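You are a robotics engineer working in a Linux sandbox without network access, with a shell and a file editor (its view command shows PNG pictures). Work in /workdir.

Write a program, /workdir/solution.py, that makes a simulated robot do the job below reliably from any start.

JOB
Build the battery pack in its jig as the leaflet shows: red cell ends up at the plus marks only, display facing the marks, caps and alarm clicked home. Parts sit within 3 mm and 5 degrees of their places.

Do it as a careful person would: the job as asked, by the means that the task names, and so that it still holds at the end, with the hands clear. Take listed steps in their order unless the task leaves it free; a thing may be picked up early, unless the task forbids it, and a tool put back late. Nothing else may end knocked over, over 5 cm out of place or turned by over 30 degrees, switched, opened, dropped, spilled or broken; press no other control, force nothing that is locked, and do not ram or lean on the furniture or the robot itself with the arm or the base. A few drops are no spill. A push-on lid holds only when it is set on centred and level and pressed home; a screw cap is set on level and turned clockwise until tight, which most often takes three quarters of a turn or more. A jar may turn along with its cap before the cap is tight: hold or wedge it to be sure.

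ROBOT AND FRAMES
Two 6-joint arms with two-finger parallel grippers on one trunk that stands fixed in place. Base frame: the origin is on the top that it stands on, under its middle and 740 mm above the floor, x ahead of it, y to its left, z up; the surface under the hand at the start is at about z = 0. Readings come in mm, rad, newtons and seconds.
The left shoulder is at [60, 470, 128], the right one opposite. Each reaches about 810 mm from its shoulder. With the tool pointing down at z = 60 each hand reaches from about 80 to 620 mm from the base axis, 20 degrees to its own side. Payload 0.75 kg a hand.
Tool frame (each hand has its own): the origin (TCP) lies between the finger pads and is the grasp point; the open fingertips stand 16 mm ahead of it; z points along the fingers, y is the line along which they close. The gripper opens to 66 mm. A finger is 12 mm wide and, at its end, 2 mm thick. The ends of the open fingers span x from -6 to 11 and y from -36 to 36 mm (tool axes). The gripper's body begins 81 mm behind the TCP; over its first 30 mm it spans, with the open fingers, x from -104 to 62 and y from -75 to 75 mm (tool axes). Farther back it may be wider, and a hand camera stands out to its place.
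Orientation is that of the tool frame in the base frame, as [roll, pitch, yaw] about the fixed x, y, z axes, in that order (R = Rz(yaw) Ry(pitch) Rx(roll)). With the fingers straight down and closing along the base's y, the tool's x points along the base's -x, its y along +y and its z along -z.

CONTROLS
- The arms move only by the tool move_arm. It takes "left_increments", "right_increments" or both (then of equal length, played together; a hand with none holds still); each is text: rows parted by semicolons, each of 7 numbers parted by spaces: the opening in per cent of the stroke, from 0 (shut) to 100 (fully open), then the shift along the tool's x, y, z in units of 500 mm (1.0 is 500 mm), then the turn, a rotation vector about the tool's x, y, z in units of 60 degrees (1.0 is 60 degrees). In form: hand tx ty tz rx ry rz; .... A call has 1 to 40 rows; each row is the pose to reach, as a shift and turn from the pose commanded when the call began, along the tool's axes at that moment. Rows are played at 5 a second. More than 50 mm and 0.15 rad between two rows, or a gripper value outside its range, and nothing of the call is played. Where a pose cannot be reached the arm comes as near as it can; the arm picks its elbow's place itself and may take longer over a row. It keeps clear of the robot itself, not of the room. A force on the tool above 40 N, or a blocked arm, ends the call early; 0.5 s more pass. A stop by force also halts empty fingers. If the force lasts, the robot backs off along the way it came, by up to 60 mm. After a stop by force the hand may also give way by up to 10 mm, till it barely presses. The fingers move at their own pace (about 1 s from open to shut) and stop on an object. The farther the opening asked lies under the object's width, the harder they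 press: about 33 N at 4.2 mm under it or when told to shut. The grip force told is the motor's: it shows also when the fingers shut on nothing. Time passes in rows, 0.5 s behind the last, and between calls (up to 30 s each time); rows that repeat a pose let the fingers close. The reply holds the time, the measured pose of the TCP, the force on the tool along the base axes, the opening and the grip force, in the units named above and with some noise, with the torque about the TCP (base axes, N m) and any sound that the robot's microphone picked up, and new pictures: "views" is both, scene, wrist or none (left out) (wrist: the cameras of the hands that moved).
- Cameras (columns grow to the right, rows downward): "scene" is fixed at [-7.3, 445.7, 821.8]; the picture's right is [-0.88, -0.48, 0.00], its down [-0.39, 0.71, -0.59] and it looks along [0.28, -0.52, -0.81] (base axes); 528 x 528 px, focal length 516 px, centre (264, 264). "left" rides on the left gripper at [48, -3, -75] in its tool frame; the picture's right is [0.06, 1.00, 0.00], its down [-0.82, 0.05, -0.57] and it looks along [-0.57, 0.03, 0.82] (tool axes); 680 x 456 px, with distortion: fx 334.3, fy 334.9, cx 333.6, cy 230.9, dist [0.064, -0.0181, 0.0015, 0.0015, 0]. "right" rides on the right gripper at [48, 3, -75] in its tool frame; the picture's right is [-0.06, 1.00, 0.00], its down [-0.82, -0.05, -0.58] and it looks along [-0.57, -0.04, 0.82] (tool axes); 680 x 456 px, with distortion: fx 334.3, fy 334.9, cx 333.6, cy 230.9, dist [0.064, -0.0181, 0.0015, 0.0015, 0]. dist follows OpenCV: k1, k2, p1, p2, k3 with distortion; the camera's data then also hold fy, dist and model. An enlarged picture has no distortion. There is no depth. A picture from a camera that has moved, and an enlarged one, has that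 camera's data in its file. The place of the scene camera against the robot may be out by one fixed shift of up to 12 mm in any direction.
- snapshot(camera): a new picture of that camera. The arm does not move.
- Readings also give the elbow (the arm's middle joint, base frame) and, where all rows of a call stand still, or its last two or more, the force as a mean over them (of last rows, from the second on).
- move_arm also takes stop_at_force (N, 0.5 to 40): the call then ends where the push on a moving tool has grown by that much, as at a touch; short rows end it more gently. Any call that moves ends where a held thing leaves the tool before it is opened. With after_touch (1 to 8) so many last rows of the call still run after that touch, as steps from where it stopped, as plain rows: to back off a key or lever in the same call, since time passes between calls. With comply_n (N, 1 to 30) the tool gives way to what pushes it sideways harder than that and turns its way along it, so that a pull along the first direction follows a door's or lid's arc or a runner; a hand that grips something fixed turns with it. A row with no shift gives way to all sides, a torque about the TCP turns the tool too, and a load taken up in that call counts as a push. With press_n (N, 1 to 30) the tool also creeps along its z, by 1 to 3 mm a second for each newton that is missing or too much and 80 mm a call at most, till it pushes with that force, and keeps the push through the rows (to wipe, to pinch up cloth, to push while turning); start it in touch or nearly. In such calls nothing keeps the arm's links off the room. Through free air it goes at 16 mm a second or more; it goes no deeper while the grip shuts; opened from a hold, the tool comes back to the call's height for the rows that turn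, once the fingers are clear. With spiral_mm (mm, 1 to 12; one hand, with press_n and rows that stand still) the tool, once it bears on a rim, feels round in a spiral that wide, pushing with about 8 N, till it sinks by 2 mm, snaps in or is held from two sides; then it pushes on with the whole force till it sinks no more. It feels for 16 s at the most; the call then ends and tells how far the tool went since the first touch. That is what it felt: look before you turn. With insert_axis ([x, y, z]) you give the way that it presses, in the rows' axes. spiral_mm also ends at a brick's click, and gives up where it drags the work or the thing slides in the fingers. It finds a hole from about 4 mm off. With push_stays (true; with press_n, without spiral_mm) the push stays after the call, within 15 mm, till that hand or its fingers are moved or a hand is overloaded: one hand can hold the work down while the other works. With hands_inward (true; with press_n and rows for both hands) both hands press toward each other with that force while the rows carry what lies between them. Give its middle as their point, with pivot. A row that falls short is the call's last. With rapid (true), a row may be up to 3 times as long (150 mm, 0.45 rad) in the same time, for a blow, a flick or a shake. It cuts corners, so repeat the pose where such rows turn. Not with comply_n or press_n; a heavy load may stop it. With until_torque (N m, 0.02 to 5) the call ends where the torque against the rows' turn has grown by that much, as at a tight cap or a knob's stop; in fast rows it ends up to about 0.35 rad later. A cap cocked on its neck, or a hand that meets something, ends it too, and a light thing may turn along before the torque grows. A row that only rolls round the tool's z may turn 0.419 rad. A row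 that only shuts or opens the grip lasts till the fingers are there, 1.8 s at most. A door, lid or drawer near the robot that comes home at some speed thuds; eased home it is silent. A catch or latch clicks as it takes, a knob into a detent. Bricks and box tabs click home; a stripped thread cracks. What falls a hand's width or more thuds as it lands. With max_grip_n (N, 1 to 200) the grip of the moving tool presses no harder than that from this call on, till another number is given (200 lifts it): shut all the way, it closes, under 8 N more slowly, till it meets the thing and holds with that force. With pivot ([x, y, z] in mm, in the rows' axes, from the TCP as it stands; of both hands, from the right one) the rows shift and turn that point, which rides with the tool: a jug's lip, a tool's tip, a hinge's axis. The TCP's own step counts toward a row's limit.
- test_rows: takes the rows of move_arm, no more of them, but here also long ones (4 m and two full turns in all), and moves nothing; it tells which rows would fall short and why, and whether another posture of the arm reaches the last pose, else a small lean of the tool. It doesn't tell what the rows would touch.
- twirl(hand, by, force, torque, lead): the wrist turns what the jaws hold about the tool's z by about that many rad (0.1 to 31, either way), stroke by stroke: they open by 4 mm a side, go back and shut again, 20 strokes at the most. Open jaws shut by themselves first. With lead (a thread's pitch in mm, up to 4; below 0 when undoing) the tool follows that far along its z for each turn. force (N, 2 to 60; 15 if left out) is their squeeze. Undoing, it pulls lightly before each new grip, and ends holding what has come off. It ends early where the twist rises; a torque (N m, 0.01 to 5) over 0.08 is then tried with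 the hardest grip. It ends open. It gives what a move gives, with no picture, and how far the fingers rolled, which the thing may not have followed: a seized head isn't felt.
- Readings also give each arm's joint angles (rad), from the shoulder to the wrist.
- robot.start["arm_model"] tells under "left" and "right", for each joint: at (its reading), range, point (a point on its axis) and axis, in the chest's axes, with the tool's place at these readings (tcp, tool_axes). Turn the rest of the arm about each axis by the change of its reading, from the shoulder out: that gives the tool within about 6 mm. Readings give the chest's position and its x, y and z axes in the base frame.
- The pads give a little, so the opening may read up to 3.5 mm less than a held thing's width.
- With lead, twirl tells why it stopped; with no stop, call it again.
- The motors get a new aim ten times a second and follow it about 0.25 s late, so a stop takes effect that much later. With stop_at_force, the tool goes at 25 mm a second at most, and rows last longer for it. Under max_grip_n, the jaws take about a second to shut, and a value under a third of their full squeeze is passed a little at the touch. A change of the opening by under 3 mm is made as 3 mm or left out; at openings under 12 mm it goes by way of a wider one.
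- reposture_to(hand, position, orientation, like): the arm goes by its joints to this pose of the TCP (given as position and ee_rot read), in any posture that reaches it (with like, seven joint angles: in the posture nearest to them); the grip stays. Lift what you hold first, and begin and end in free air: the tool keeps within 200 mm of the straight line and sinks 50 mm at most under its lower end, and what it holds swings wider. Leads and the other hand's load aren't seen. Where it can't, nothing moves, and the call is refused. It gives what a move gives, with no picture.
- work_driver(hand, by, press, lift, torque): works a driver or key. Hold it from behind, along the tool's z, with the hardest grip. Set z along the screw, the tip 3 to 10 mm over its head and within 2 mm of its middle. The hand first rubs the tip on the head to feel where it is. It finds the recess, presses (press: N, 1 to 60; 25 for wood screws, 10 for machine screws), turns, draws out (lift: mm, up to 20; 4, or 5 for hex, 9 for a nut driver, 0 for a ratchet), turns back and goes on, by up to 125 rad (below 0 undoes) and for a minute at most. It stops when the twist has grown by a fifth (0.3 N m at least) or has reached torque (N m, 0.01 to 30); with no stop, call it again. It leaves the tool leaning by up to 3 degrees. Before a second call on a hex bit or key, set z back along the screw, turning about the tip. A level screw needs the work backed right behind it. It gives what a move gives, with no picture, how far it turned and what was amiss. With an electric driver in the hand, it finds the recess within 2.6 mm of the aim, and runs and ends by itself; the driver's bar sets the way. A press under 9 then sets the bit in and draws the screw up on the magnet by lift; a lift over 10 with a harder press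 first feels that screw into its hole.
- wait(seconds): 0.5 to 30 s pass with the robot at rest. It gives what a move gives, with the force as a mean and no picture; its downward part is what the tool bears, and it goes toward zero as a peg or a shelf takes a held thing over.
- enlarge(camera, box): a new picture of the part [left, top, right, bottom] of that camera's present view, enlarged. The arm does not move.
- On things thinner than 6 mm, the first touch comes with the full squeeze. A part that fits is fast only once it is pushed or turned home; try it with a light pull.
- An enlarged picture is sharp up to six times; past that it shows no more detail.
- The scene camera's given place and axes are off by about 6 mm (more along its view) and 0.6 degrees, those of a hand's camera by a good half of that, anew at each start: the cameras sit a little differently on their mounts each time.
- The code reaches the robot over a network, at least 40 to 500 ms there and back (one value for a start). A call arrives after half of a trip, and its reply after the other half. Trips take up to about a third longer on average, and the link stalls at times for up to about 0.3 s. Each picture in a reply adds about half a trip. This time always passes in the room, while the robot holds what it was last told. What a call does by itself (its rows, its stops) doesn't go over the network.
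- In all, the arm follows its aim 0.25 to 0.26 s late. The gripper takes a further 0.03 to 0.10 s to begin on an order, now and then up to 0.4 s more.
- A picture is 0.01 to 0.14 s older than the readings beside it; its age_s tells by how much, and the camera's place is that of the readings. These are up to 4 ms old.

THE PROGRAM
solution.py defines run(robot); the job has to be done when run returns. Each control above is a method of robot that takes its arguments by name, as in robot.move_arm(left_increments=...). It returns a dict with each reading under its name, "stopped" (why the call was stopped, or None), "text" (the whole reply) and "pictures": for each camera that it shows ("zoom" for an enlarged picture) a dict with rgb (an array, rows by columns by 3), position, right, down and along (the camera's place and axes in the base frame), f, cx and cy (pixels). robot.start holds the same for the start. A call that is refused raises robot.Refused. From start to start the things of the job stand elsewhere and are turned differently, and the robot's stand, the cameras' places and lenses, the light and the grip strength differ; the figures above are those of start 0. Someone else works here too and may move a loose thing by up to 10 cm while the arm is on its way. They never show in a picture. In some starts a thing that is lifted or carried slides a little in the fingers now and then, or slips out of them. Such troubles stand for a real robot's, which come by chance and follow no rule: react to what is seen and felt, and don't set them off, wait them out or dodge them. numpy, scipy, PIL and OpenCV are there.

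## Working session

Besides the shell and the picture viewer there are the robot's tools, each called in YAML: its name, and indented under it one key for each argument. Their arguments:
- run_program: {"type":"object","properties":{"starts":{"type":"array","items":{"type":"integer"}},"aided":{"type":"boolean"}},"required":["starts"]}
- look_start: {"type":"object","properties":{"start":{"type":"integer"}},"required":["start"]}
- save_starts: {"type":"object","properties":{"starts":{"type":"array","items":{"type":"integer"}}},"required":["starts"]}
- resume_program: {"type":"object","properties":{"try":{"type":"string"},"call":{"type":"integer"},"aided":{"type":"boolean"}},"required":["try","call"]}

Start 0 reads:
t: 0.0
left_position: [286.4, 208.0, 309.0]
left_ee_rot: [3.131, -0.009, 3.138]
left_wrist_force: [0.6, -0.6, 0.6]
left_moment: [0.0, 0.01, 0.0]
left_gripper_width: 66.1
left_grasp_force: 0.1
left_joint angles: [0.859, 0.002, 0.0, 1.297, 0.0, 1.857, 0.855]
left_elbow: [99.1, 424.9, 428.2]
right_position: [342.5, -84.9, 233.6]
right_ee_rot: [-3.13, -0.009, -3.138]
right_wrist_force: [1.1, 1.3, 0.7]
right_moment: [0.01, 0.0, -0.02]
right_gripper_width: 66.1
right_grasp_force: 0.0
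right_joint angles: [0.937, 0.464, 0.0, 0.892, 0.0, 1.801, 0.934]
right_elbow: [170.9, -319.0, 370.1]
chest position: [-0.1, 0.0, 127.9]
chest axes: [[1.0, 0.0, 0.0], [0.0, 1.0, 0.0], [0.0, 0.0, 1.0]]
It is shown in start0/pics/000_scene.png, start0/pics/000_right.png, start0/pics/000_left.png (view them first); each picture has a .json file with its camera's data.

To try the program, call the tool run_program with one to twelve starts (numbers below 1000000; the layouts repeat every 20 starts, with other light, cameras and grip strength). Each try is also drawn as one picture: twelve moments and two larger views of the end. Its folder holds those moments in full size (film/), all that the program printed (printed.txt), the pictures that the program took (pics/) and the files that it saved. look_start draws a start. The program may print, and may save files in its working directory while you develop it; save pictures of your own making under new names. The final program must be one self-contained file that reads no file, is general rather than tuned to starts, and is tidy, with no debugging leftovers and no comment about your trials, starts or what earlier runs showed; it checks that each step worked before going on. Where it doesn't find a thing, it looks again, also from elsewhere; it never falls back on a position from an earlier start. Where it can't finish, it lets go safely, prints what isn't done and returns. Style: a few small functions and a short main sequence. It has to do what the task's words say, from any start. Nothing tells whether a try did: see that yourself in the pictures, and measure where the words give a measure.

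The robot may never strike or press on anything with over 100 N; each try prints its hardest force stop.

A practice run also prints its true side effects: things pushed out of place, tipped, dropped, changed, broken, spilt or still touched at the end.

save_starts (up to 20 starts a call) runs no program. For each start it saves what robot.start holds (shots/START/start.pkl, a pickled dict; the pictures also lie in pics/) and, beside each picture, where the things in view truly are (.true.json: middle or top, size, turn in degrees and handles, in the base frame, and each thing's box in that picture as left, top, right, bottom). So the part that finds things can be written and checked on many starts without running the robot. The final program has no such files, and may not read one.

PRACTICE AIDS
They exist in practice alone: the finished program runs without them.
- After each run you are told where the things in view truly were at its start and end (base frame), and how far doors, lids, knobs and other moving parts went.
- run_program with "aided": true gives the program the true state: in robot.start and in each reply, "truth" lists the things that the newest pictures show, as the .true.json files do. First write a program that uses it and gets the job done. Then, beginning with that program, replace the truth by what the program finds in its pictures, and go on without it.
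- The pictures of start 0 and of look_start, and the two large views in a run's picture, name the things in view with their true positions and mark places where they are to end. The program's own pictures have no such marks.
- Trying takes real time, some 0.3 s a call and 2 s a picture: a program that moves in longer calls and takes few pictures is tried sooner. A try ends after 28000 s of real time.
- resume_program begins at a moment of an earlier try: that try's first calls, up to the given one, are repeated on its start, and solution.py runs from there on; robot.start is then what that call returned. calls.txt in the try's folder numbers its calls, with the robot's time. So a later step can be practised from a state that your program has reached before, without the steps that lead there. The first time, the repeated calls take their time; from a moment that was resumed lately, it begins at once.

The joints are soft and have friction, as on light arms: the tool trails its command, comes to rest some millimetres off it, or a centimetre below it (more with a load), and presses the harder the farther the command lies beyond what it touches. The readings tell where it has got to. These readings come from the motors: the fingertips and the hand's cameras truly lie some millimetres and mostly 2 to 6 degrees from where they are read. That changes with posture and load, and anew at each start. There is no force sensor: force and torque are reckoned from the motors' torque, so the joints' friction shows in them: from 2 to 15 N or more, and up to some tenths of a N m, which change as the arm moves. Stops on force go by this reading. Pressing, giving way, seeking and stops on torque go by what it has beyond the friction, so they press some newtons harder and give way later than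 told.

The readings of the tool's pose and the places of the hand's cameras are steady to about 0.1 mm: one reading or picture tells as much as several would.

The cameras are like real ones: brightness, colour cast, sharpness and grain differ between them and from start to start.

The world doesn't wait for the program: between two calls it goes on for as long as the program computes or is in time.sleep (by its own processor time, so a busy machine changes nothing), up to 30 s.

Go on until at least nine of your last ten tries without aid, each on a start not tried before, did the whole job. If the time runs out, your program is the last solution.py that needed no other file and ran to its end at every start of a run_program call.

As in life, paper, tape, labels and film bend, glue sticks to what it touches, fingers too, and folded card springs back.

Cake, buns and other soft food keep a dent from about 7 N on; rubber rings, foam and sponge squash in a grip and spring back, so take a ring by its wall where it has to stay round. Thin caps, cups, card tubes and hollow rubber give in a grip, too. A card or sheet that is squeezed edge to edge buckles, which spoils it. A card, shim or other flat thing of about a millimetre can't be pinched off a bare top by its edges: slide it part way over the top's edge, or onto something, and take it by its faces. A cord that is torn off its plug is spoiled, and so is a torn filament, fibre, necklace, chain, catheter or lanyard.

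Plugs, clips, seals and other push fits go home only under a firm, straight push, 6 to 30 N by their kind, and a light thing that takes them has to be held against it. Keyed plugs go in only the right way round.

```bash
cd /workdir; ls -laR . | head -50; cat start0/pics/*.json; nproc; free -g; python3 -c "import cv2, scipy, numpy; print(cv2.__version__, scipy.__version__, numpy.__version__)"
```

```text
.:
total 16
drwxr-xr-x  4 agent agent 4096 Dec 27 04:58 .
drwxr-xr-x 22 root  root  4096 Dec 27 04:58 ..
drwxr-xr-x  2 agent agent 4096 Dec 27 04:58 pics
drwxr-xr-x  3 agent agent 4096 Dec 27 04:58 start0

./pics:
total 8
drwxr-xr-x 2 agent agent 4096 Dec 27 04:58 .
drwxr-xr-x 4 agent agent 4096 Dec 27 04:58 ..

./start0:
total 12
drwxr-xr-x 3 agent agent 4096 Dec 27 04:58 .
drwxr-xr-x 4 agent agent 4096 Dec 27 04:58 ..
drwxr-xr-x 2 agent agent 4096 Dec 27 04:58 pics

./start0/pics:
total 1304
drwxr-xr-x 2 agent agent   4096 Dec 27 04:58 .
drwxr-xr-x 3 agent agent   4096 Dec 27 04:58 ..
-rw-r--r-- 1 agent agent    272 Jan  1  1970 000_left.json
-rw-r--r-- 1 agent agent 422903 Jan  1  1970 000_left.png
-rw-r--r-- 1 agent agent    274 Jan  1  1970 000_right.json
-rw-r--r-- 1 agent agent 413116 Jan  1  1970 000_right.png
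-rw-r--r-- 1 agent agent    191 Jan  1  1970 000_scene.json
-rw-r--r-- 1 agent agent 474850 Jan  1  1970 000_scene.png
{"position": [239.0, 204.7, 384.2], "right": [-0.0583, 0.9982, 0.0119], "down": [0.8224, 0.0412, 0.5675], "along": [0.5659, 0.0428, -0.8233], "f": 334.3, "cx": 333.6, "cy": 230.9, "fy": 334.9, "dist": [0.064, -0.0181, 0.0015, 0.0015, 0], "model": "radial", "age_s": 0.048}{"position": [296.0, -81.6, 308.7], "right": [0.0555, 0.9984, -0.0119], "down": [0.8225, -0.0389, 0.5675], "along": [0.5661, -0.0412, -0.8233], "f": 334.3, "cx": 333.6, "cy": 230.9, "fy": 334.9, "dist": [0.064, -0.0181, 0.0015, 0.0015, 0], "model": "radial", "age_s": 0.023}{"position": [-7.3, 445.7, 821.8], "right": [-0.8771, -0.4803, 0.0], "down": [-0.3887, 0.71, -0.5872], "along": [0.282, -0.515, -0.8095], "f": 516.5, "cx": 264.0, "cy": 264.0, "age_s": 0.042}2
               total        used        free      shared  buff/cache   available
Mem:               3           0           3           0           0           3
Swap:              0           0           0
4.12.0 1.16.1 2.3.5
```

View /workdir/start0/pics/000_scene.png

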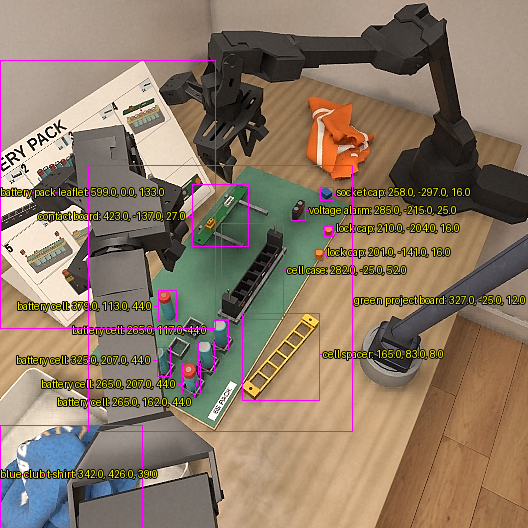

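View /workdir/start0/pics/000_right.png

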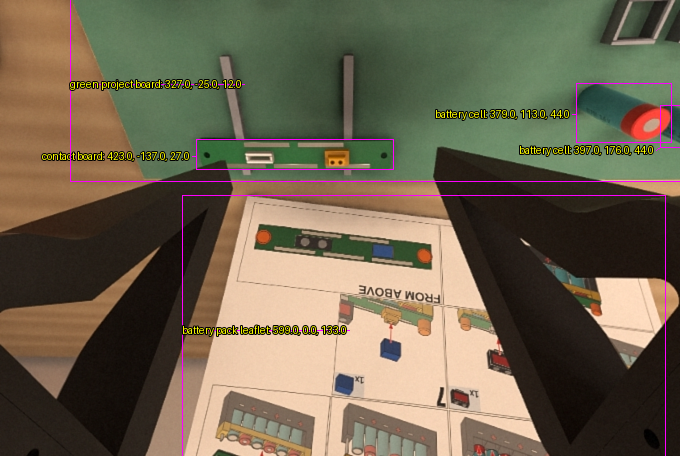

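View /workdir/start0/pics/000_left.png

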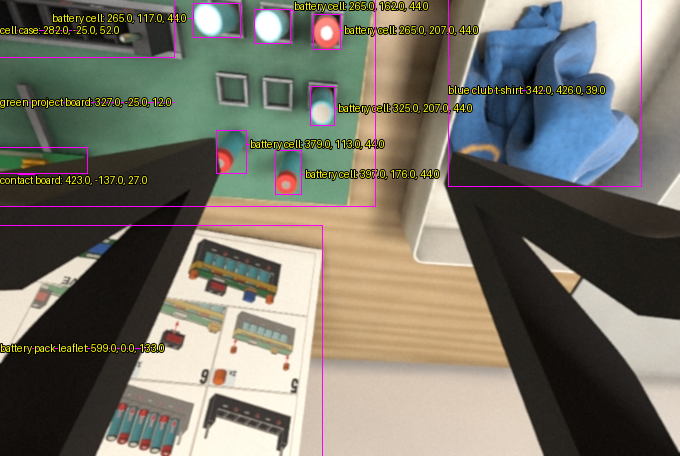

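save_starts:
  starts: [0,1,2,3,4,5,6,7,8,9,10,11,12,13,14,15,16,17,18,19]

```text
shots/0: start.pkl, pics/000_scene.true.json, pics/000_right.true.json, pics/000_left.true.json
shots/1: start.pkl, pics/000_scene.true.json, pics/000_right.true.json, pics/000_left.true.json
shots/2: start.pkl, pics/000_scene.true.json, pics/000_right.true.json, pics/000_left.true.json
shots/3: start.pkl, pics/000_scene.true.json, pics/000_right.true.json, pics/000_left.true.json
shots/4: start.pkl, pics/000_scene.true.json, pics/000_right.true.json, pics/000_left.true.json
shots/5: start.pkl, pics/000_scene.true.json, pics/000_right.true.json, pics/000_left.true.json
shots/6: start.pkl, pics/000_scene.true.json, pics/000_right.true.json, pics/000_left.true.json
shots/7: start.pkl, pics/000_scene.true.json, pics/000_right.true.json, pics/000_left.true.json
shots/8: start.pkl, pics/000_scene.true.json, pics/000_right.true.json, pics/000_left.true.json
shots/9: start.pkl, pics/000_scene.true.json, pics/000_right.true.json, pics/000_left.true.json
shots/10: start.pkl, pics/000_scene.true.json, pics/000_right.true.json, pics/000_left.true.json
shots/11: start.pkl, pics/000_scene.true.json, pics/000_right.true.json, pics/000_left.true.json
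shots/12: start.pkl, pics/000_scene.true.json, pics/000_right.true.json, pics/000_left.true.json
shots/13: start.pkl, pics/000_scene.true.json, pics/000_right.true.json, pics/000_left.true.json
shots/14: start.pkl, pics/000_scene.true.json, pics/000_right.true.json, pics/000_left.true.json
shots/15: start.pkl, pics/000_scene.true.json, pics/000_right.true.json, pics/000_left.true.json
shots/16: start.pkl, pics/000_scene.true.json, pics/000_right.true.json, pics/000_left.true.json
shots/17: start.pkl, pics/000_scene.true.json, pics/000_right.true.json, pics/000_left.true.json
shots/18: start.pkl, pics/000_scene.true.json, pics/000_right.true.json, pics/000_left.true.json
shots/19: start.pkl, pics/000_scene.true.json, pics/000_right.true.json, pics/000_left.true.json
```

```bash
cd /workdir; ls -R shots/0; cat shots/0/pics/000_scene.true.json; echo; python3 -c "
import pickle
s=pickle.load(open('shots/0/start.pkl','rb'))
for k,v in s.items():
    if k=='pictures':
        for c,p in v.items(): print(c,{a:(b if a!='rgb' else b.shape) for a,b in p.items()})
    else: print(repr(k),':',v)
"
```

```text
shots/0:
pics
start.pkl

shots/0/pics:
000_left.json
000_left.png
000_left.true.json
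000_right.json
000_right.png
000_right.true.json
000_scene.json
000_scene.png
000_scene.true.json
{"time_s": 0.0, "things": [{"name": "battery cell", "centre": [265.0, 207.0, 44.0], "size": [21.0, 21.0, 70.0], "yaw": -90.0, "tilt": 0, "foot_top_z": [9.0, 79.0], "box": [182, 363, 200, 393]}, {"name": "battery cell", "centre": [265.0, 117.0, 44.0], "size": [21.0, 21.0, 70.0], "yaw": -65.0, "tilt": 180, "foot_top_z": [9.0, 79.0], "box": [213, 320, 228, 349]}, {"name": "battery cell", "centre": [397.0, 176.0, 44.0], "size": [21.0, 21.0, 70.0], "yaw": 27.0, "tilt": 0, "foot_top_z": [9.0, 79.0]}, {"name": "battery cell", "centre": [265.0, 162.0, 44.0], "size": [21.0, 21.0, 70.0], "yaw": -15.0, "tilt": 180, "foot_top_z": [9.0, 79.0], "box": [198, 341, 214, 371]}, {"name": "battery cell", "centre": [379.0, 113.0, 44.0], "size": [21.0, 21.0, 70.0], "yaw": 44.0, "tilt": 0, "foot_top_z": [9.0, 79.0], "box": [158, 290, 176, 321]}, {"name": "battery cell", "centre": [325.0, 207.0, 44.0], "size": [21.0, 21.0, 70.0], "yaw": 35.0, "tilt": 180, "foot_top_z": [9.0, 79.0], "box": [157, 347, 170, 376]}, {"name": "cell spacer", "centre": [165.0, 83.0, 8.0], "size": [181.0, 28.0, 16.0], "yaw": 80.0, "tilt": 0, "foot_top_z": [0.0, 16.0], "box": [242, 313, 319, 400]}, {"name": "contact board", "centre": [423.0, -137.0, 27.0], "size": [181.0, 28.0, 18.0], "yaw": -90.0, "tilt": 0, "foot_top_z": [18.0, 36.0], "box": [192, 184, 248, 246]}, {"name": "lock cap", "centre": [201.0, -141.0, 16.0], "size": [16.0, 16.0, 14.0], "yaw": 89.0, "tilt": 0, "foot_top_z": [9.0, 24.0], "box": [315, 249, 323, 259]}, {"name": "lock cap", "centre": [210.0, -204.0, 16.0], "size": [16.0, 16.0, 14.0], "yaw": 16.0, "tilt": 0, "foot_top_z": [9.0, 24.0], "box": [324, 226, 332, 236]}, {"name": "socket cap", "centre": [258.0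, -297.0, 16.0], "size": [21.0, 13.0, 17.0], "yaw": 159.0, "tilt": 90, "foot_top_z": [9.0, 22.0], "box": [320, 187, 333, 200]}, {"name": "voltage alarm", "centre": [285.0, -215.0, 25.0], "size": [38.0, 13.0, 30.0], "yaw": -90.0, "tilt": 0, "foot_top_z": [10.0, 40.0], "box": [291, 199, 305, 220]}, {"name": "cell case", "centre": [282.0, -25.0, 52.0], "size": [180.0, 28.0, 85.0], "yaw": -90.0, "tilt": 0, "foot_top_z": [9.0, 94.0], "box": [221, 223, 283, 319]}, {"name": "green project board", "centre": [327.0, -25.0, 12.0], "size": [550.0, 260.0, 23.0], "yaw": -90.0, "tilt": 0, "foot_top_z": [0.0, 23.0], "box": [88, 165, 352, 431]}, {"name": "battery pack leaflet", "centre": [599.0, 0.0, 133.0], "size": [420.0, 193.0, 265.0], "yaw": -98.0, "tilt": 0, "foot_top_z": [0.0, 265.0], "box": [0, 60, 215, 328]}, {"name": "blue club t-shirt", "centre": [342.0, 426.0, 39.0], "corners": [[242.0, 454.0, 10.0], [278.0, 325.0, 12.0], [427.0, 388.0, 14.0], [410.0, 535.0, 8.0]], "top_z": 131.0, "own_corners": [[347.0, 507.0, 6.0], [365.0, 431.0, 5.0], [244.0, 410.0, 5.0], [415.0, 487.0, 7.0]], "lies_open": 0.17, "neck": [289.0, 334.0, 6.0], "box": [0, 425, 142, 528]}]}
'stopped' : None
'text' : t: 0.0
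left_position: [286.4, 208.0, 309.0]
left_ee_rot: [3.131, -0.009, 3.138]
left_wrist_force: [0.6, -0.6, 0.6]
left_moment: [0.0, 0.01, 0.0]
left_gripper_width: 66.1
left_grasp_force: 0.1
left_joint angles: [0.859, 0.002, 0.0, 1.297, 0.0, 1.857, 0.855]
left_elbow: [99.1, 424.9, 428.2]
right_position: [342.5, -84.9, 233.6]
right_ee_rot: [-3.13, -0.009, -3.138]
right_wrist_force: [1.1, 1.3, 0.7]
right_moment: [0.01, 0.0, -0.02]
right_gripper_width: 66.1
right_grasp_force: 0.0
right_joint angles: [0.937, 0.464, 0.0, 0.892, 0.0, 1.801, 0.934]
right_elbow: [170.9, -319.0, 370.1]
chest position: [-0.1, 0.0, 127.9]
chest axes: [[1.0, 0.0, 0.0], [0.0, 1.0, 0.0], [0.0, 0.0, 1.0]]
't' : 0.0
'left_position' : [286.4, 208.0, 309.0]
'left_ee_rot' : [3.131, -0.009, 3.138]
'left_wrist_force' : [0.6, -0.6, 0.6]
'left_moment' : [0.0, 0.01, 0.0]
'left_gripper_width' : 66.1
'left_grasp_force' : 0.1
'left_joint angles' : [0.859, 0.002, 0.0, 1.297, 0.0, 1.857, 0.855]
'left_elbow' : [99.1, 424.9, 428.2]
'right_position' : [342.5, -84.9, 233.6]
'right_ee_rot' : [-3.13, -0.009, -3.138]
'right_wrist_force' : [1.1, 1.3, 0.7]
'right_moment' : [0.01, 0.0, -0.02]
'right_gripper_width' : 66.1
'right_grasp_force' : 0.0
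'right_joint angles' : [0.937, 0.464, 0.0, 0.892, 0.0, 1.801, 0.934]
'right_elbow' : [170.9, -319.0, 370.1]
'chest position' : [-0.1, 0.0, 127.9]
'chest axes' : [[1.0, 0.0, 0.0], [0.0, 1.0, 0.0], [0.0, 0.0, 1.0]]
scene {'position': array([ -7.3, 445.7, 821.8]), 'right': array([-0.8771, -0.4803,  0.    ]), 'down': array([-0.3887,  0.71  , -0.5872]), 'along': array([ 0.282 , -0.515 , -0.8095]), 'f': 516.5, 'cx': 264.0, 'cy': 264.0, 'age_s': 0.042, 'rgb': (528, 528, 3)}
right {'position': array([296. , -81.6, 308.7]), 'right': array([ 0.0555,  0.9984, -0.0119]), 'down': array([ 0.8225, -0.0389,  0.5675]), 'along': array([ 0.5661, -0.0412, -0.8233]), 'f': 334.3, 'cx': 333.6, 'cy': 230.9, 'fy': 334.9, 'dist': array([ 0.064 , -0.0181,  0.0015,  0.0015,  0.    ]), 'model': 'radial', 'age_s': 0.023, 'rgb': (456, 680, 3)}
left {'position': array([239. , 204.7, 384.2]), 'right': array([-0.0583,  0.9982,  0.0119]), 'down': array([0.8224, 0.0412, 0.5675]), 'along': array([ 0.5659,  0.0428, -0.8233]), 'f': 334.3, 'cx': 333.6, 'cy': 230.9, 'fy': 334.9, 'dist': array([ 0.064 , -0.0181,  0.0015,  0.0015,  0.    ]), 'model': 'radial', 'age_s': 0.048, 'rgb': (456, 680, 3)}
'arm_model' : {'left': {'at': [0.85783, 0.0014, 0.0, 1.29678, 0.00087, 1.8572, 0.85434], 'range': [[-3.05433, 3.05433], [-1.81514, 1.22173], [0.0, 0.0], [0.03491, 3.10669], [-3.05433, 3.05433], [-1.8326, 2.19911], [-3.05433, 3.05433]], 'point': [[60.0, 470.0, -48.0], [60.0, 470.0, 0.0], [60.0, 470.0, 0.0], [99.2, 424.6, 300.0], [225.2, 278.9, 353.8], [288.2, 206.1, 380.7], [287.2, 207.1, 276.0]], 'axis': [[0.0, 0.0, -1.0], [0.7565, 0.654, 0.0], [0.0, 0.0, 0.0], [0.7565, 0.654, 0.0], [-0.6299, 0.7285, -0.2692], [0.7566, 0.6539, -0.0008], [0.0096, -0.01, 0.9999]], 'slides': [False, False, False, False, False, False, False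], 'tcp': [286.3, 208.1, 181.0], 'tool_axes': [[-1.0, 0.0029, 0.0089], [0.003, 0.9999, 0.01], [-0.0088, 0.01, -0.9999]]}, 'right': {'at': [0.93794, 0.46426, 0.0, 0.89256, -0.00017, 1.80048, 0.93427], 'range': [[-3.05433, 3.05433], [-1.81514, 1.22173], [0.0, 0.0], [0.03491, 3.10669], [-3.05433, 3.05433], [-1.8326, 2.19911], [-3.05433, 3.05433]], 'point': [[60.0, -470.0, -48.0], [60.0, -470.0, 0.0], [60.0, -470.0, 0.0], [170.9, -318.8, 241.6], [286.5, -161.2, 284.1], [344.3, -82.4, 305.4], [343.3, -83.7, 200.6]], 'axis': [[0.0, 0.0, 1.0], [-0.8064, 0.5914, 0.0], [0.0, 0.0, 0.0], [-0.8064, 0.5914, 0.0], [0.5779, 0.788, 0.2125], [-0.8064, 0.5914, -0.0001], [-0.0091, -0.0126, -0.9999]], 'slides': [False, False, False, False, False, False, False], 'tcp': [342.5, -84.9, 105.7], 'tool_axes': [[-1.0, -0.0028, 0.0084], [-0.0029, 0.9999, -0.0126], [-0.0083, -0.0126, -0.9999]]}}
```

```bash
cd /workdir; python3 -c "
import pickle, numpy as np, cv2
ims=[]
for i in range(20):
    s=pickle.load(open(f'shots/{i}/start.pkl','rb'))
    ims.append(s['pictures']['scene']['rgb'])
for k in range(0,20,6):
    g=ims[k:k+6]
    while len(g)<6: g.append(np.zeros_like(ims[0]))
    m=np.vstack([np.hstack(g[:3]),np.hstack(g[3:])])
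    cv2.imwrite(f'pics/scenes{k}.png',m[:,:,::-1])
"
```

```text
(no output)
```

View /workdir/pics/scenes0.png

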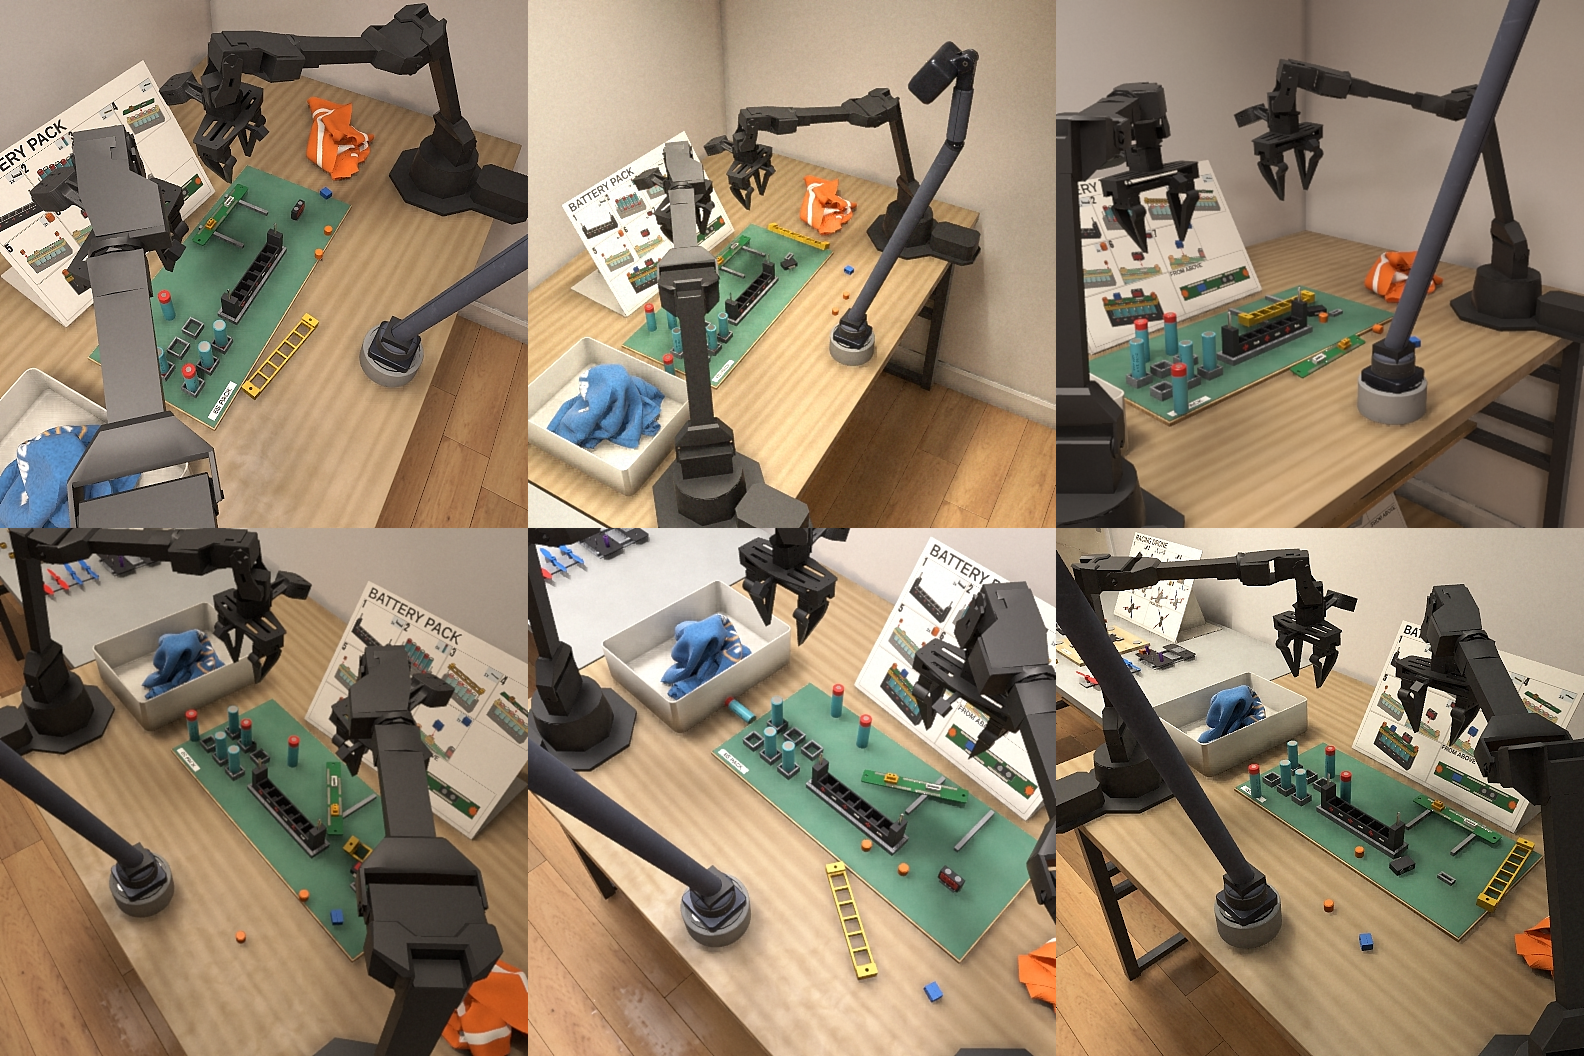

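```bash
cd /workdir; python3 -c "
import json,pickle
for i in range(20):
    s=pickle.load(open(f'shots/{i}/start.pkl','rb'))
    th={}
    for c in ['scene','left','right']:
        for t in json.load(open(f'shots/{i}/pics/000_{c}.true.json'))['things']:
            th[(t['name'],tuple(t['centre']))]=t
    print('==',i,s['left_position'],s['right_position'],s['chest position'],s['arm_model']['left']['point'][1],s['pictures']['scene']['position'])
    o={}
    for (n,c),t in sorted(th.items()):
        o.setdefault(n,[]).append('%d,%d,%d/%s/%s'%(*c,int(t.get('yaw',0)),t.get('tilt')))
    print('; '.join(n+' '+' '.join(v) for n,v in o.items()))
"
```

```text
== 0 [286.4, 208.0, 309.0] [342.5, -84.9, 233.6] [-0.1, 0.0, 127.9] [60.0, 470.0, 0.0] [ -7.3 445.7 821.8]
battery cell 265,117,44/-65/180 265,162,44/-15/180 265,207,44/-90/0 325,207,44/35/180 379,113,44/44/0 397,176,44/27/0; battery pack leaflet 599,0,133/-98/0; blue club t-shirt 342,426,39/0/None; cell case 282,-25,52/-90/0; cell spacer 165,83,8/80/0; contact board 423,-137,27/-90/0; green project board 327,-25,12/-90/0; lock cap 201,-141,16/89/0 210,-204,16/16/0; socket cap 258,-297,16/159/90; voltage alarm 285,-215,25/-90/0
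== 1 [328.9, 127.9, 279.2] [330.3, -124.1, 234.2] [-0.0, -0.1, 128.1] [60.0, 470.0, 0.0] [-452.  1083.1 1175.6]
battery cell 265,117,44/-65/180 265,162,44/-15/180 298,274,35/23/0 325,207,44/35/180 389,146,44/-94/0 427,174,44/-16/0; battery pack leaflet 589,-48,133/-94/0; blue club t-shirt 342,426,39/0/None; cell case 282,-25,52/-90/0; cell spacer 307,-304,15/176/23; contact board 423,-137,27/-90/0; green project board 327,-25,12/-90/0; lock cap 88,-92,7/106/0 91,-157,7/-120/0; socket cap 128,-249,7/-11/90; voltage alarm 265,-183,16/59/90
== 2 [310.2, 168.8, 234.5] [322.8, -140.7, 265.0] [0.1, 0.0, 128.1] [60.0, 470.0, 0.0] [-543.7  791.1  521.1]
battery cell 208,220,44/58/0 265,117,44/-65/180 265,162,44/-15/180 325,207,44/35/180 376,105,44/-15/0 386,155,44/147/0; battery pack leaflet 588,-16,133/-87/0; blue club t-shirt 342,426,39/0/None; cell case 282,-25,52/-90/0; cell spacer 363,-137,26/-90/0; contact board 177,-72,12/94/15; green project board 327,-25,12/-90/0; lock cap 182,-213,8/-94/88 280,-173,16/93/0; socket cap 102,-209,7/-26/90; voltage alarm 314,-191,16/64/90
== 3 [321.9, 145.0, 234.5] [307.9, -171.4, 234.7] [0.1, -0.0, 128.0] [60.0, 470.0, 0.0] [-117.4 -485.   836.7]
battery cell 252,245,44/-25/0 265,117,44/-65/180 265,162,44/-15/180 325,162,44/-40/0 325,207,44/35/180 371,71,44/-175/0; battery pack leaflet 593,-37,133/-84/0; blue club t-shirt 342,426,39/0/None; cell case 282,-25,52/-90/0; cell spacer 347,-228,21/102/20; contact board 380,-43,24/50/4; green project board 327,-25,12/-90/0; lock cap 81,-166,7/-24/0 204,-172,16/28/0; socket cap 222,-233,16/-122/90; voltage alarm 310,-197,16/-78/90
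== 4 [310.3, 169.3, 271.4] [327.2, -131.6, 257.3] [-0.0, -0.1, 128.0] [60.0, 470.0, 0.0] [-172.2 -332.9  822.1]
battery cell 265,117,44/-65/180 265,162,44/-15/180 302,286,10/0/90 325,207,44/35/180 405,67,44/-178/0 427,152,44/-140/0; battery pack leaflet 592,-34,133/-95/0; blue club t-shirt 342,428,39/0/None; cell case 282,-25,52/-90/0; cell spacer 136,-144,8/-122/0; contact board 392,-61,25/-63/5; green project board 327,-25,12/-90/0; lock cap 244,-82,16/-3/0 252,-151,16/99/0; socket cap 137,-298,7/70/90; voltage alarm 285,-215,25/-90/0
== 5 [346.3, 233.2, 234.6] [347.1, -63.9, 232.8] [0.1, -0.0, 128.0] [60.0, 470.0, 0.0] [-328.7 -498.   671.6]
battery cell 212,244,44/-1/0 265,167,44/-65/180 265,212,44/-15/180 321,100,44/-179/0 325,257,44/35/180 366,187,44/-95/0; battery pack leaflet 580,27,133/-92/0; blue club t-shirt 342,476,39/0/None; cell case 282,25,52/-90/0; cell spacer 364,-230,17/-171/0; contact board 423,-87,27/-90/0; green project board 327,25,12/-90/0; lock cap 108,-66,7/-47/0 228,-22,16/31/0; socket cap 97,-155,7/53/90; voltage alarm 256,-93,16/-15/90
== 6 [338.5, 310.5, 276.0] [287.7, -17.8, 232.8] [-0.0, -0.0, 127.8] [60.0, 470.0, 0.0] [-277.9  485.   748.2]
battery cell 265,117,44/-65/180 265,162,44/-15/180 297,285,10/0/90 325,207,44/35/180 382,44,44/106/0 387,183,44/-116/0; blue club t-shirt 342,428,39/0/None; cell case 282,-25,52/-90/0; cell spacer 183,36,15/-67/8; contact board 423,-137,27/-90/0; green project board 327,-25,12/-90/0; lock cap 81,-146,7/-22/0 142,-131,7/78/0; shirt tub 332,437,43/180/0; socket cap 91,-260,7/-92/90; voltage alarm 276,-148,16/-92/90
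== 7 [315.4, 274.5, 292.9] [289.1, -8.9, 233.2] [0.0, 0.0, 127.9] [60.0, 470.0, 0.0] [-369.  -562.2 1100.6]
battery cell 80,246,35/-116/0 265,117,44/-65/180 265,162,44/-15/180 312,91,44/16/0 325,162,44/-40/0 325,207,44/35/180; blue club t-shirt 342,426,39/0/None; cell case 282,-25,52/-90/0; cell spacer 384,110,17/-97/0; contact board 423,-137,27/-90/0; green project board 327,-25,12/-90/0; lock cap 42,-67,7/71/0 65,-196,7/-137/0; shirt tub 332,435,43/180/0; socket cap 257,-246,16/-70/90; voltage alarm 274,-181,16/26/90
== 8 [399.0, 318.6, 257.6] [351.0, -39.3, 232.5] [0.0, 0.0, 128.0] [60.0, 470.0, 0.0] [-147.9 -210.  1274.8]
battery cell 143,247,10/-96/90 265,117,44/-65/180 265,162,44/-15/180 325,162,44/-40/0 325,207,44/35/180 358,107,44/87/0; blue club t-shirt 342,426,39/0/None; cell case 282,-25,52/-90/0; cell spacer 164,58,8/102/0; contact board 423,-137,27/-90/0; green project board 327,-25,12/-90/0; lock cap 140,-122,7/-120/0 217,-128,16/-25/0; shirt tub 332,435,43/180/0; socket cap 175,-234,7/-96/90; voltage alarm 267,-192,16/44/90
== 9 [283.5, 55.2, 268.3] [390.7, -288.6, 234.4] [0.0, -0.1, 128.0] [60.0, 470.0, 0.0] [ -75.9 -495.   790.3]
battery cell 134,56,35/102/0 265,117,44/-65/180 265,162,44/-15/180 325,162,44/-40/0 325,207,44/35/180 360,105,44/121/0; battery pack leaflet 571,-29,133/-91/0; cell case 282,-25,52/-90/0; cell spacer 132,-145,8/57/0; contact board 385,-24,23/-80/3; green project board 327,-25,12/-90/0; landing pad 307,-463,24/0/None; lock cap 252,-182,16/-73/0 257,-229,16/-147/0; socket cap 33,-264,7/13/90; voltage alarm 316,-247,16/-73/90
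== 10 [279.7, 216.9, 304.4] [348.5, -54.9, 232.8] [0.0, 0.0, 128.0] [60.0, 470.0, 0.0] [-222.5  538.9  576.2]
battery cell 206,217,44/25/0 265,117,44/-65/180 265,162,44/-15/180 325,117,44/10/0 325,162,44/-40/0 325,207,44/35/180; battery pack leaflet 565,-5,133/-90/0; blue club t-shirt 342,426,39/0/None; cell case 282,-25,52/-90/0; cell spacer 398,130,17/97/0; contact board 347,-71,26/-103/5; green project board 327,-25,12/-90/0; lock cap 171,-58,7/138/180 210,-140,16/-85/0; socket cap 145,-177,7/38/90; voltage alarm 246,-123,16/-73/90
== 11 [316.2, 156.0, 234.1] [325.7, -134.6, 233.8] [0.0, -0.0, 128.1] [60.0, 470.0, 0.0] [-194.5  389.1  741.5]
battery cell 209,206,44/18/0 265,117,44/-65/180 265,162,44/-15/180 325,207,44/35/180 386,182,44/101/0 393,89,44/117/0; battery pack leaflet 594,-13,133/-86/0; blue club t-shirt 342,426,39/0/None; cell case 282,-25,52/-90/0; cell spacer 158,-106,13/-62/5; contact board 423,-137,27/-90/0; green project board 327,-25,12/-90/0; lock cap 255,-210,16/-30/0 290,-175,16/13/0; socket cap 160,-259,7/38/90; voltage alarm 313,-233,16/79/90
== 12 [284.0, 52.7, 261.4] [312.0, -165.2, 234.7] [-0.1, -0.1, 128.1] [60.0, 470.0, 0.0] [-211.3  387.9  751.9]
battery cell 154,154,35/153/0 265,67,44/-65/180 265,112,44/-15/180 325,157,44/35/180 393,99,44/-73/0 394,60,44/97/0; battery pack leaflet 595,-103,133/-95/0; blue club t-shirt 342,376,39/0/None; cell case 282,-75,52/-90/0; cell spacer 363,-187,26/-90/0; contact board 301,-367,14/171/11; green project board 327,-75,12/-90/0; lock cap 163,-216,7/-14/0 209,-152,16/-19/0; socket cap 113,-210,7/-73/90; voltage alarm 315,-199,16/3/90
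== 13 [330.1, 125.1, 256.1] [331.9, -120.0, 233.8] [0.0, 0.0, 128.1] [60.0, 470.0, 0.0] [-180.4  585.   682.6]
battery cell 143,281,35/-43/0 265,117,44/-65/180 265,162,44/-15/180 325,117,44/10/0 325,162,44/-40/0 325,207,44/35/180; battery pack leaflet 594,-21,133/-89/0; blue club t-shirt 342,426,39/0/None; cell case 282,-25,52/-90/0; cell spacer 374,-195,26/-92/5; contact board 423,-137,27/-90/0; green project board 327,-25,12/-90/0; lock cap 105,-25,7/-85/0 187,-189,8/83/87; socket cap 205,-274,16/-173/90; voltage alarm 256,-210,16/90/90
== 14 [284.0, 211.3, 323.0] [335.0, -110.1, 233.8] [0.0, 0.0, 127.9] [60.0, 470.0, 0.0] [-414.9  820.7  872.5]
battery cell 162,154,35/178/0 265,117,44/-65/180 265,162,44/-15/180 325,162,44/-40/0 325,207,44/35/180 350,108,44/55/0; battery pack leaflet 587,-3,133/-90/0; blue club t-shirt 342,426,39/0/None; cell case 282,-25,52/-90/0; cell spacer 186,-30,15/107/10; contact board 423,-137,27/-90/0; green project board 327,-25,12/-90/0; lock cap 13,-104,7/-117/0 100,-67,7/23/0; socket cap 192,-257,12/-180/90; voltage alarm 285,-215,25/-90/0
== 15 [343.1, 238.8, 267.0] [346.0, -70.2, 233.3] [-0.1, 0.0, 127.9] [60.0, 470.0, 0.0] [  67.3   37.  1010.8]
battery cell 206,236,44/81/0 265,117,44/-65/180 265,162,44/-15/180 325,207,44/35/180 374,125,44/103/0 383,181,44/63/0; battery pack leaflet 579,-16,133/-93/0; blue club t-shirt 342,426,39/0/None; cell case 282,-25,52/-90/0; cell spacer 142,69,13/-54/4; contact board 423,-137,27/-90/0; green project board 327,-25,12/-90/0; lock cap 91,-174,7/16/0 216,-124,16/83/0; socket cap 139,-206,7/-58/90; voltage alarm 307,-217,17/68/94
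== 16 [284.2, 210.4, 308.6] [350.7, -44.3, 232.5] [-0.2, 0.1, 128.1] [60.0, 470.0, 0.0] [103.9  -2.4 989.9]
battery cell 265,167,44/-65/180 265,212,44/-15/180 302,335,10/0/90 325,257,44/35/180 373,185,44/13/0 412,150,44/167/0; battery pack leaflet 588,36,133/-83/0; blue club t-shirt 342,478,39/0/None; cell case 282,25,52/-90/0; cell spacer 368,-23,25/98/5; contact board 423,-87,27/-90/0; green project board 327,25,12/-90/0; lock cap 183,-69,7/-141/0 238,-52,16/146/0; socket cap 248,-229,16/86/90; voltage alarm 308,-147,16/-58/90
== 17 [317.8, 153.8, 260.8] [333.2, -115.2, 233.7] [0.1, 0.1, 128.0] [60.0, 470.0, 0.0] [  8.3 -41.  974.6]
battery cell 226,208,44/140/0 265,117,44/-65/180 265,162,44/-15/180 325,162,44/-40/0 325,207,44/35/180 399,100,44/14/0; battery pack leaflet 573,-44,133/-88/0; blue club t-shirt 342,426,39/0/None; cell case 282,-25,52/-90/0; cell spacer 363,-137,26/-90/0; contact board 423,-137,27/-90/0; green project board 327,-25,12/-90/0; lock cap 133,-125,7/2/0 229,-109,16/-76/0; socket cap 231,-296,16/-143/90; voltage alarm 312,-235,16/-71/90
== 18 [317.1, 155.2, 234.5] [316.4, -156.8, 270.8] [-0.1, -0.2, 128.1] [60.0, 470.0, 0.0] [-136.7  336.8  819.1]
battery cell 210,227,44/-99/0 265,117,44/-65/180 265,162,44/-15/180 325,207,44/35/180 360,105,44/-160/0 388,148,44/87/0; battery pack leaflet 589,-54,133/-90/0; blue club t-shirt 342,426,39/0/None; cell case 282,-25,52/-90/0; cell spacer 363,-137,26/-90/0; contact board 423,-137,27/-90/0; green project board 327,-25,12/-90/0; lock cap 162,-147,7/-151/0 186,-245,8/86/88; socket cap 140,-231,7/-141/90; voltage alarm 309,-153,16/-59/90
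== 19 [315.4, 158.3, 234.5] [272.1, -96.6, 286.6] [0.2, 0.0, 128.0] [60.0, 470.0, 0.0] [-330.1  771.1  882.9]
battery cell 204,280,35/-91/0 265,117,44/-65/180 265,162,44/-15/180 325,117,44/10/0 325,162,44/-40/0 325,207,44/35/180; battery pack leaflet 583,1,133/-88/0; blue club t-shirt 342,426,39/0/None; cell case 282,-25,52/-90/0; cell spacer 205,-28,17/-97/0; contact board 381,68,18/-99/0; green project board 327,-25,12/-90/0; lock cap 117,-144,7/34/0 265,-229,16/13/0; socket cap 147,-283,7/22/90; voltage alarm 308,-228,16/-106/90
```

```bash
mkdir -p /workdir/dev; cd /workdir; cat > dev/base0.py <<'EOF'
import numpy as np, cv2, pickle, time
from scipy.spatial.transform import Rotation as Rot

def rpy(v): return Rot.from_euler('xyz', v).as_matrix()
DOWN = np.diag([-1.0, 1.0, -1.0])
def Rz(d): return Rot.from_euler('z', d, degrees=True).as_matrix()
def Ry(d): return Rot.from_euler('y', d, degrees=True).as_matrix()
def Rx(d): return Rot.from_euler('x', d, degrees=True).as_matrix()

class Arm:
    def __init__(s, robot, side):
        s.robot, s.side = robot, side
        s.read(robot.start)
        s.cp, s.cR = s.p.copy(), s.R.copy()
        s.open = 100
    def read(s, r):
        s.r = r
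        s.p = np.array(r[s.side + '_position']); s.R = rpy(r[s.side + '_ee_rot'])
    def rows(s, p, R, step=40, ang=0.14, hold=0):
        d = s.cR.T @ (np.array(p) - s.cp); w = Rot.from_matrix(s.cR.T @ R).as_rotvec()
        n = int(max(1, np.ceil(np.linalg.norm(d) / step), np.ceil(np.linalg.norm(w) / ang)))
        fr = list(np.arange(1, n + 1) / n) + [1] * hold
        return '; '.join('%.1f ' % s.open + ' '.join('%.5f' % v for v in [*(d * f / 500), *(w * f / np.radians(60))]) for f in fr)
    def go(s, p, R=None, step=40, hold=0, **kw):
        R = s.cR if R is None else R
        r = s.robot.move_arm(**{s.side + '_increments': s.rows(p, R, step, hold=hold)}, **kw)
        s.cp, s.cR = np.array(p, float), R
        s.read(r)
        return r
EOF
cat dev/base0.py > solution.py; cat >> solution.py <<'EOF'

def run(robot):
    L, R = Arm(robot, 'left'), Arm(robot, 'right')
    r = L.go([250, 350, 300], Rz(-20) @ DOWN)
    print(r['text'])
    r = R.go([330, -25, 300], Ry(-25) @ DOWN, views='wrist')
    print(r['text'])
    print([k for k in r])
    r = robot.enlarge(camera='right', box=[100, 100, 580, 456])
    print(r['text']); print({k:(v if k!='rgb' else v.shape) for k,v in r['pictures']['zoom'].items()})
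    r = R.go([200, -350, 300], Rz(20) @ DOWN, views='scene')
    print(r['text'])
    r = robot.enlarge(camera='scene', box=[0, 150, 220, 370])
    print(r['text']); print({k:(v if k!='rgb' else v.shape) for k,v in r['pictures']['zoom'].items()})
    for b in ([0,190,80,270],[70,175,150,255],[120,165,200,245],[0,260,100,360],[100,240,200,340]):
        robot.enlarge(camera='scene', box=b)
EOF
```

```text
(no output)
```

run_program:
  starts: [2]
  aided: true

```text
start 2: the program ran to its end; ended at 11 s after 10 calls; force stops 0; side effects: none; picture: runs/002_start2/film.png
truly, at the start (base frame, mm): battery cell middle [208.0, 220.0, 44.0], turned 58.0 degrees; battery cell middle [265.0, 117.0, 44.0], turned -65.0 degrees; battery cell middle [386.0, 155.0, 44.0], turned 147.0 degrees; battery cell middle [265.0, 162.0, 44.0], turned -15.0 degrees; battery cell middle [376.0, 105.0, 44.0], turned -15.0 degrees; battery cell middle [325.0, 207.0, 44.0], turned 35.0 degrees; cell spacer middle [363.0, -137.0, 26.0], turned -90.0 degrees; contact board middle [177.0, -72.0, 12.0], turned 94.0 degrees; lock cap middle [280.0, -173.0, 16.0], turned 93.0 degrees; lock cap middle [182.0, -213.0, 8.0], turned -94.0 degrees; socket cap middle [102.0, -209.0, 7.0], turned -26.0 degrees; voltage alarm middle [314.0, -191.0, 16.0], turned 64.0 degrees; cell case middle [282.0, -25.0, 52.0], turned -90.0 degrees; green project board middle [327.0, -25.0, 12.0], turned -90.0 degrees; blue club t-shirt middle [342.0, 426.0, 39.0], its own corners (two of the hem, then the upper outer ends) [[347.0, 507.0, 6.0], [365.0, 431.0, 5.0], [244.0, 410.0, 5.0], [415.0, 487.0, 7.0]], the middle of its top edge [289.0, 334.0, 6.0], 17% lying open; battery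 pack leaflet middle [588.0, -16.0, 133.0], turned -87.0 degrees
truly, at the end (base frame, mm): battery cell middle [208.0, 220.0, 44.0], turned 58.0 degrees; battery cell middle [265.0, 117.0, 44.0], turned -65.0 degrees; battery cell middle [386.0, 155.0, 44.0], turned 147.0 degrees; battery cell middle [265.0, 162.0, 44.0], turned -15.0 degrees; battery cell middle [376.0, 105.0, 44.0], turned -15.0 degrees; battery cell middle [325.0, 207.0, 44.0], turned 35.0 degrees; cell spacer middle [363.0, -137.0, 26.0], turned -90.0 degrees; contact board middle [177.0, -72.0, 12.0], turned 94.0 degrees; lock cap middle [280.0, -173.0, 16.0], turned 93.0 degrees; lock cap middle [182.0, -213.0, 8.0], turned -94.0 degrees; socket cap middle [102.0, -209.0, 7.0], turned -26.0 degrees; voltage alarm middle [314.0, -191.0, 16.0], turned 64.0 degrees; blue club t-shirt middle [342.0, 426.0, 39.0], its own corners (two of the hem, then the upper outer ends) [[347.0, 507.0, 6.0], [365.0, 431.0, 5.0], [244.0, 410.0, 5.0], [415.0, 487.0, 7.0]], the middle of its top edge [289.0, 334.0, 6.0], 17% lying open; shirt tub middle [332.0, 435.0, 43.0], turned 180.0 degrees; landing pad middle [307.0, -463.0, 24.0], its own corners [[316.0, -469.0, 1.0], [233.0, -375.0, 10.0], [296.0, -412.0, 90.0], [411.0, -577.0, 1.0]], 19% lying open; cell case middle [282.0, -25.0, 52.0], turned -90.0 degrees
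300.0]
left_ee_rot: [-3.135, 0.005, 2.8]
left_wrist_force: [5.5, -5.3, 3.5]
left_moment: [-0.05, -0.29, 0.04]
left_gripper_width: 65.9
left_grasp_force: 0.0
left_joint angles: [0.559, -0.419, 0.0, 1.742, 0.005, 1.813, 0.216]
left_elbow: [3.0, 506.0, 425.9]
right_position: [326.8, -24.4, 298.6]
right_ee_rot: [-3.135, 0.428, -3.136]
right_wrist_force: [-6.2, -15.3, -10.1]
right_moment: [0.08, 0.05, 0.08]
right_gripper_width: 65.9
right_grasp_force: 0.1
right_joint angles: [1.18, 0.581, 0.0, 0.527, -0.41, 1.843, 1.025]
right_elbow: [142.1, -271.8, 346.0]
right joints allow a turn about the tool's z of: [1.92, -4.014]
chest position: [0.1, 0.0, 128.1]
chest axes: [[1.0, 0.0, 0.0], [0.0, 1.0, 0.0], [0.0, 0.0, 1.0]]
['stopped', 'text', 't', 'left_position', 'left_ee_rot', 'left_wrist_force', 'left_moment', 'left_gripper_width', 'left_grasp_force', 'left_joint angles', 'left_elbow', 'right_position', 'right_ee_rot', 'right_wrist_force', 'right_moment', 'right_gripper_width', 'right_grasp_force', 'right_joint angles', 'right_elbow', "right joints allow a turn about the tool's z of", 'chest position', 'chest axes', 'truth', 'pictures']
1.31 times; it has an f, cx and cy of its own
{'position': array([254.6, -20.4, 347.4]), 'right': array([0.0551, 0.9982, 0.0209]), 'down': array([ 0.4981, -0.0456,  0.8659]), 'along': array([ 0.8654, -0.0374, -0.4997]), 'f': 436.9, 'cx': 333.0, 'cy': 169.4, 'age_s': 0.05, 'rgb': (455, 680, 3)}
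t: 7.0
left_position: [249.5, 350.1, 299.8]
left_ee_rot: [-3.135, 0.004, 2.8]
left_wrist_force: [5.1, -4.2, 3.5]
left_moment: [-0.03, -0.24, 0.05]
left_gripper_width: 65.9
left_grasp_force: 0.0
left_joint angles: [0.559, -0.419, 0.0, 1.744, 0.007, 1.813, 0.216]
left_elbow: [3.0, 506.0, 425.9]
right_position: [199.1, -348.6, 301.5]
right_ee_rot: [3.133, 0.012, -2.791]
right_wrist_force: [5.1, 4.2, 4.6]
right_moment: [0.14, -0.18, -0.06]
right_gripper_width: 65.9
right_grasp_force: 0.0
right_joint angles: [0.716, -0.548, 0.0, 1.827, 0.003, 1.848, 0.365]
right_elbow: [-20.1, -539.0, 414.9]
right joints allow a turn about the tool's z of: [2.618, -3.316]
chest position: [0.1, 0.0, 128.1]
chest axes: [[1.0, 0.0, 0.0], [0.0, 1.0, 0.0], [0.0, 0.0, 1.0]]
2.40 times; it has an f, cx and cy of its own
{'position': array([-543.7,  791.1,  521.1]), 'right': array([-0.7508, -0.6606,  0.    ]), 'down': array([-0.196 ,  0.2227, -0.955 ]), 'along': array([ 0.6309, -0.717 , -0.2967]), 'f': 1740.8, 'cx': 633.6, 'cy': 273.6, 'age_s': 0.087, 'rgb': (528, 528, 3)}
```

```bash
cd /workdir; ls -R runs/002_start2 | head -60; cat runs/002_start2/calls.txt
```

```text
runs/002_start2:
calls.txt
film
film.png
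pics
printed.txt
solution.py

runs/002_start2/film:
00_0s.png
01_0s.png
02_0s.png
03_7s.png
04_7s.png
05_7s.png
06_7s.png
07_7s.png
08_7s.png
09_11s.png
10_11s.png
11_11s.png

runs/002_start2/pics:
000_left.json
000_left.png
000_right.json
000_right.png
000_scene.json
000_scene.png
002_right.json
002_right.png
003_zoom.json
003_zoom.png
004_scene.json
004_scene.png
005_zoom.json
005_zoom.png
006_zoom.json
006_zoom.png
007_zoom.json
007_zoom.png
008_zoom.json
008_zoom.png
009_zoom.json
009_zoom.png
010_zoom.json
010_zoom.png
1 1.9 s move_arm
2 3.6 s move_arm
3 4.2 s enlarge
4 7.0 s move_arm
5 7.6 s enlarge
6 8.1 s enlarge
7 8.7 s enlarge
8 9.2 s enlarge
9 9.7 s enlarge
10 10.3 s enlarge
```

View /workdir/runs/002_start2/pics/005_zoom.png

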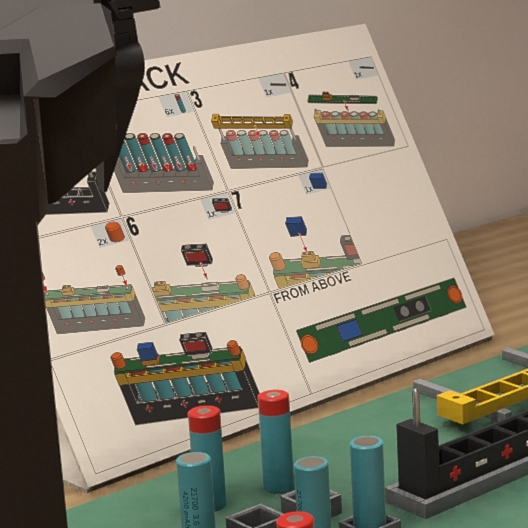

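View /workdir/runs/002_start2/pics/002_right.png

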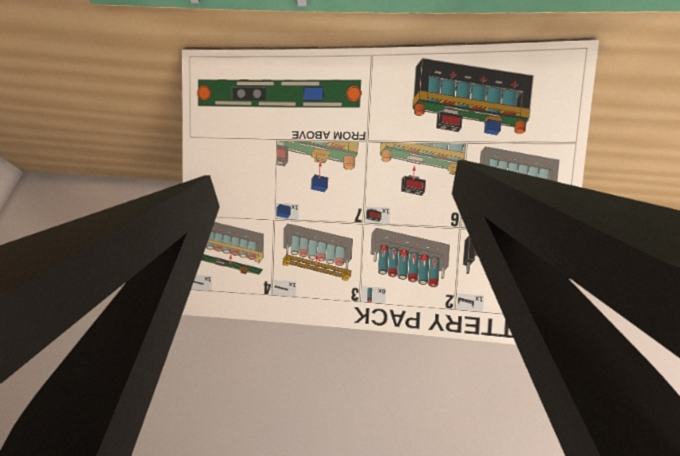

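```bash
cd /workdir; python3 -c "
import cv2,numpy as np
g=[cv2.imread(f'runs/002_start2/pics/{i:03d}_zoom.png') for i in range(6,11)]
g.append(np.zeros_like(g[0]))
cv2.imwrite('pics/t.png',np.vstack([np.hstack(g[:3]),np.hstack(g[3:])]))"
```

```text
(no output)
```

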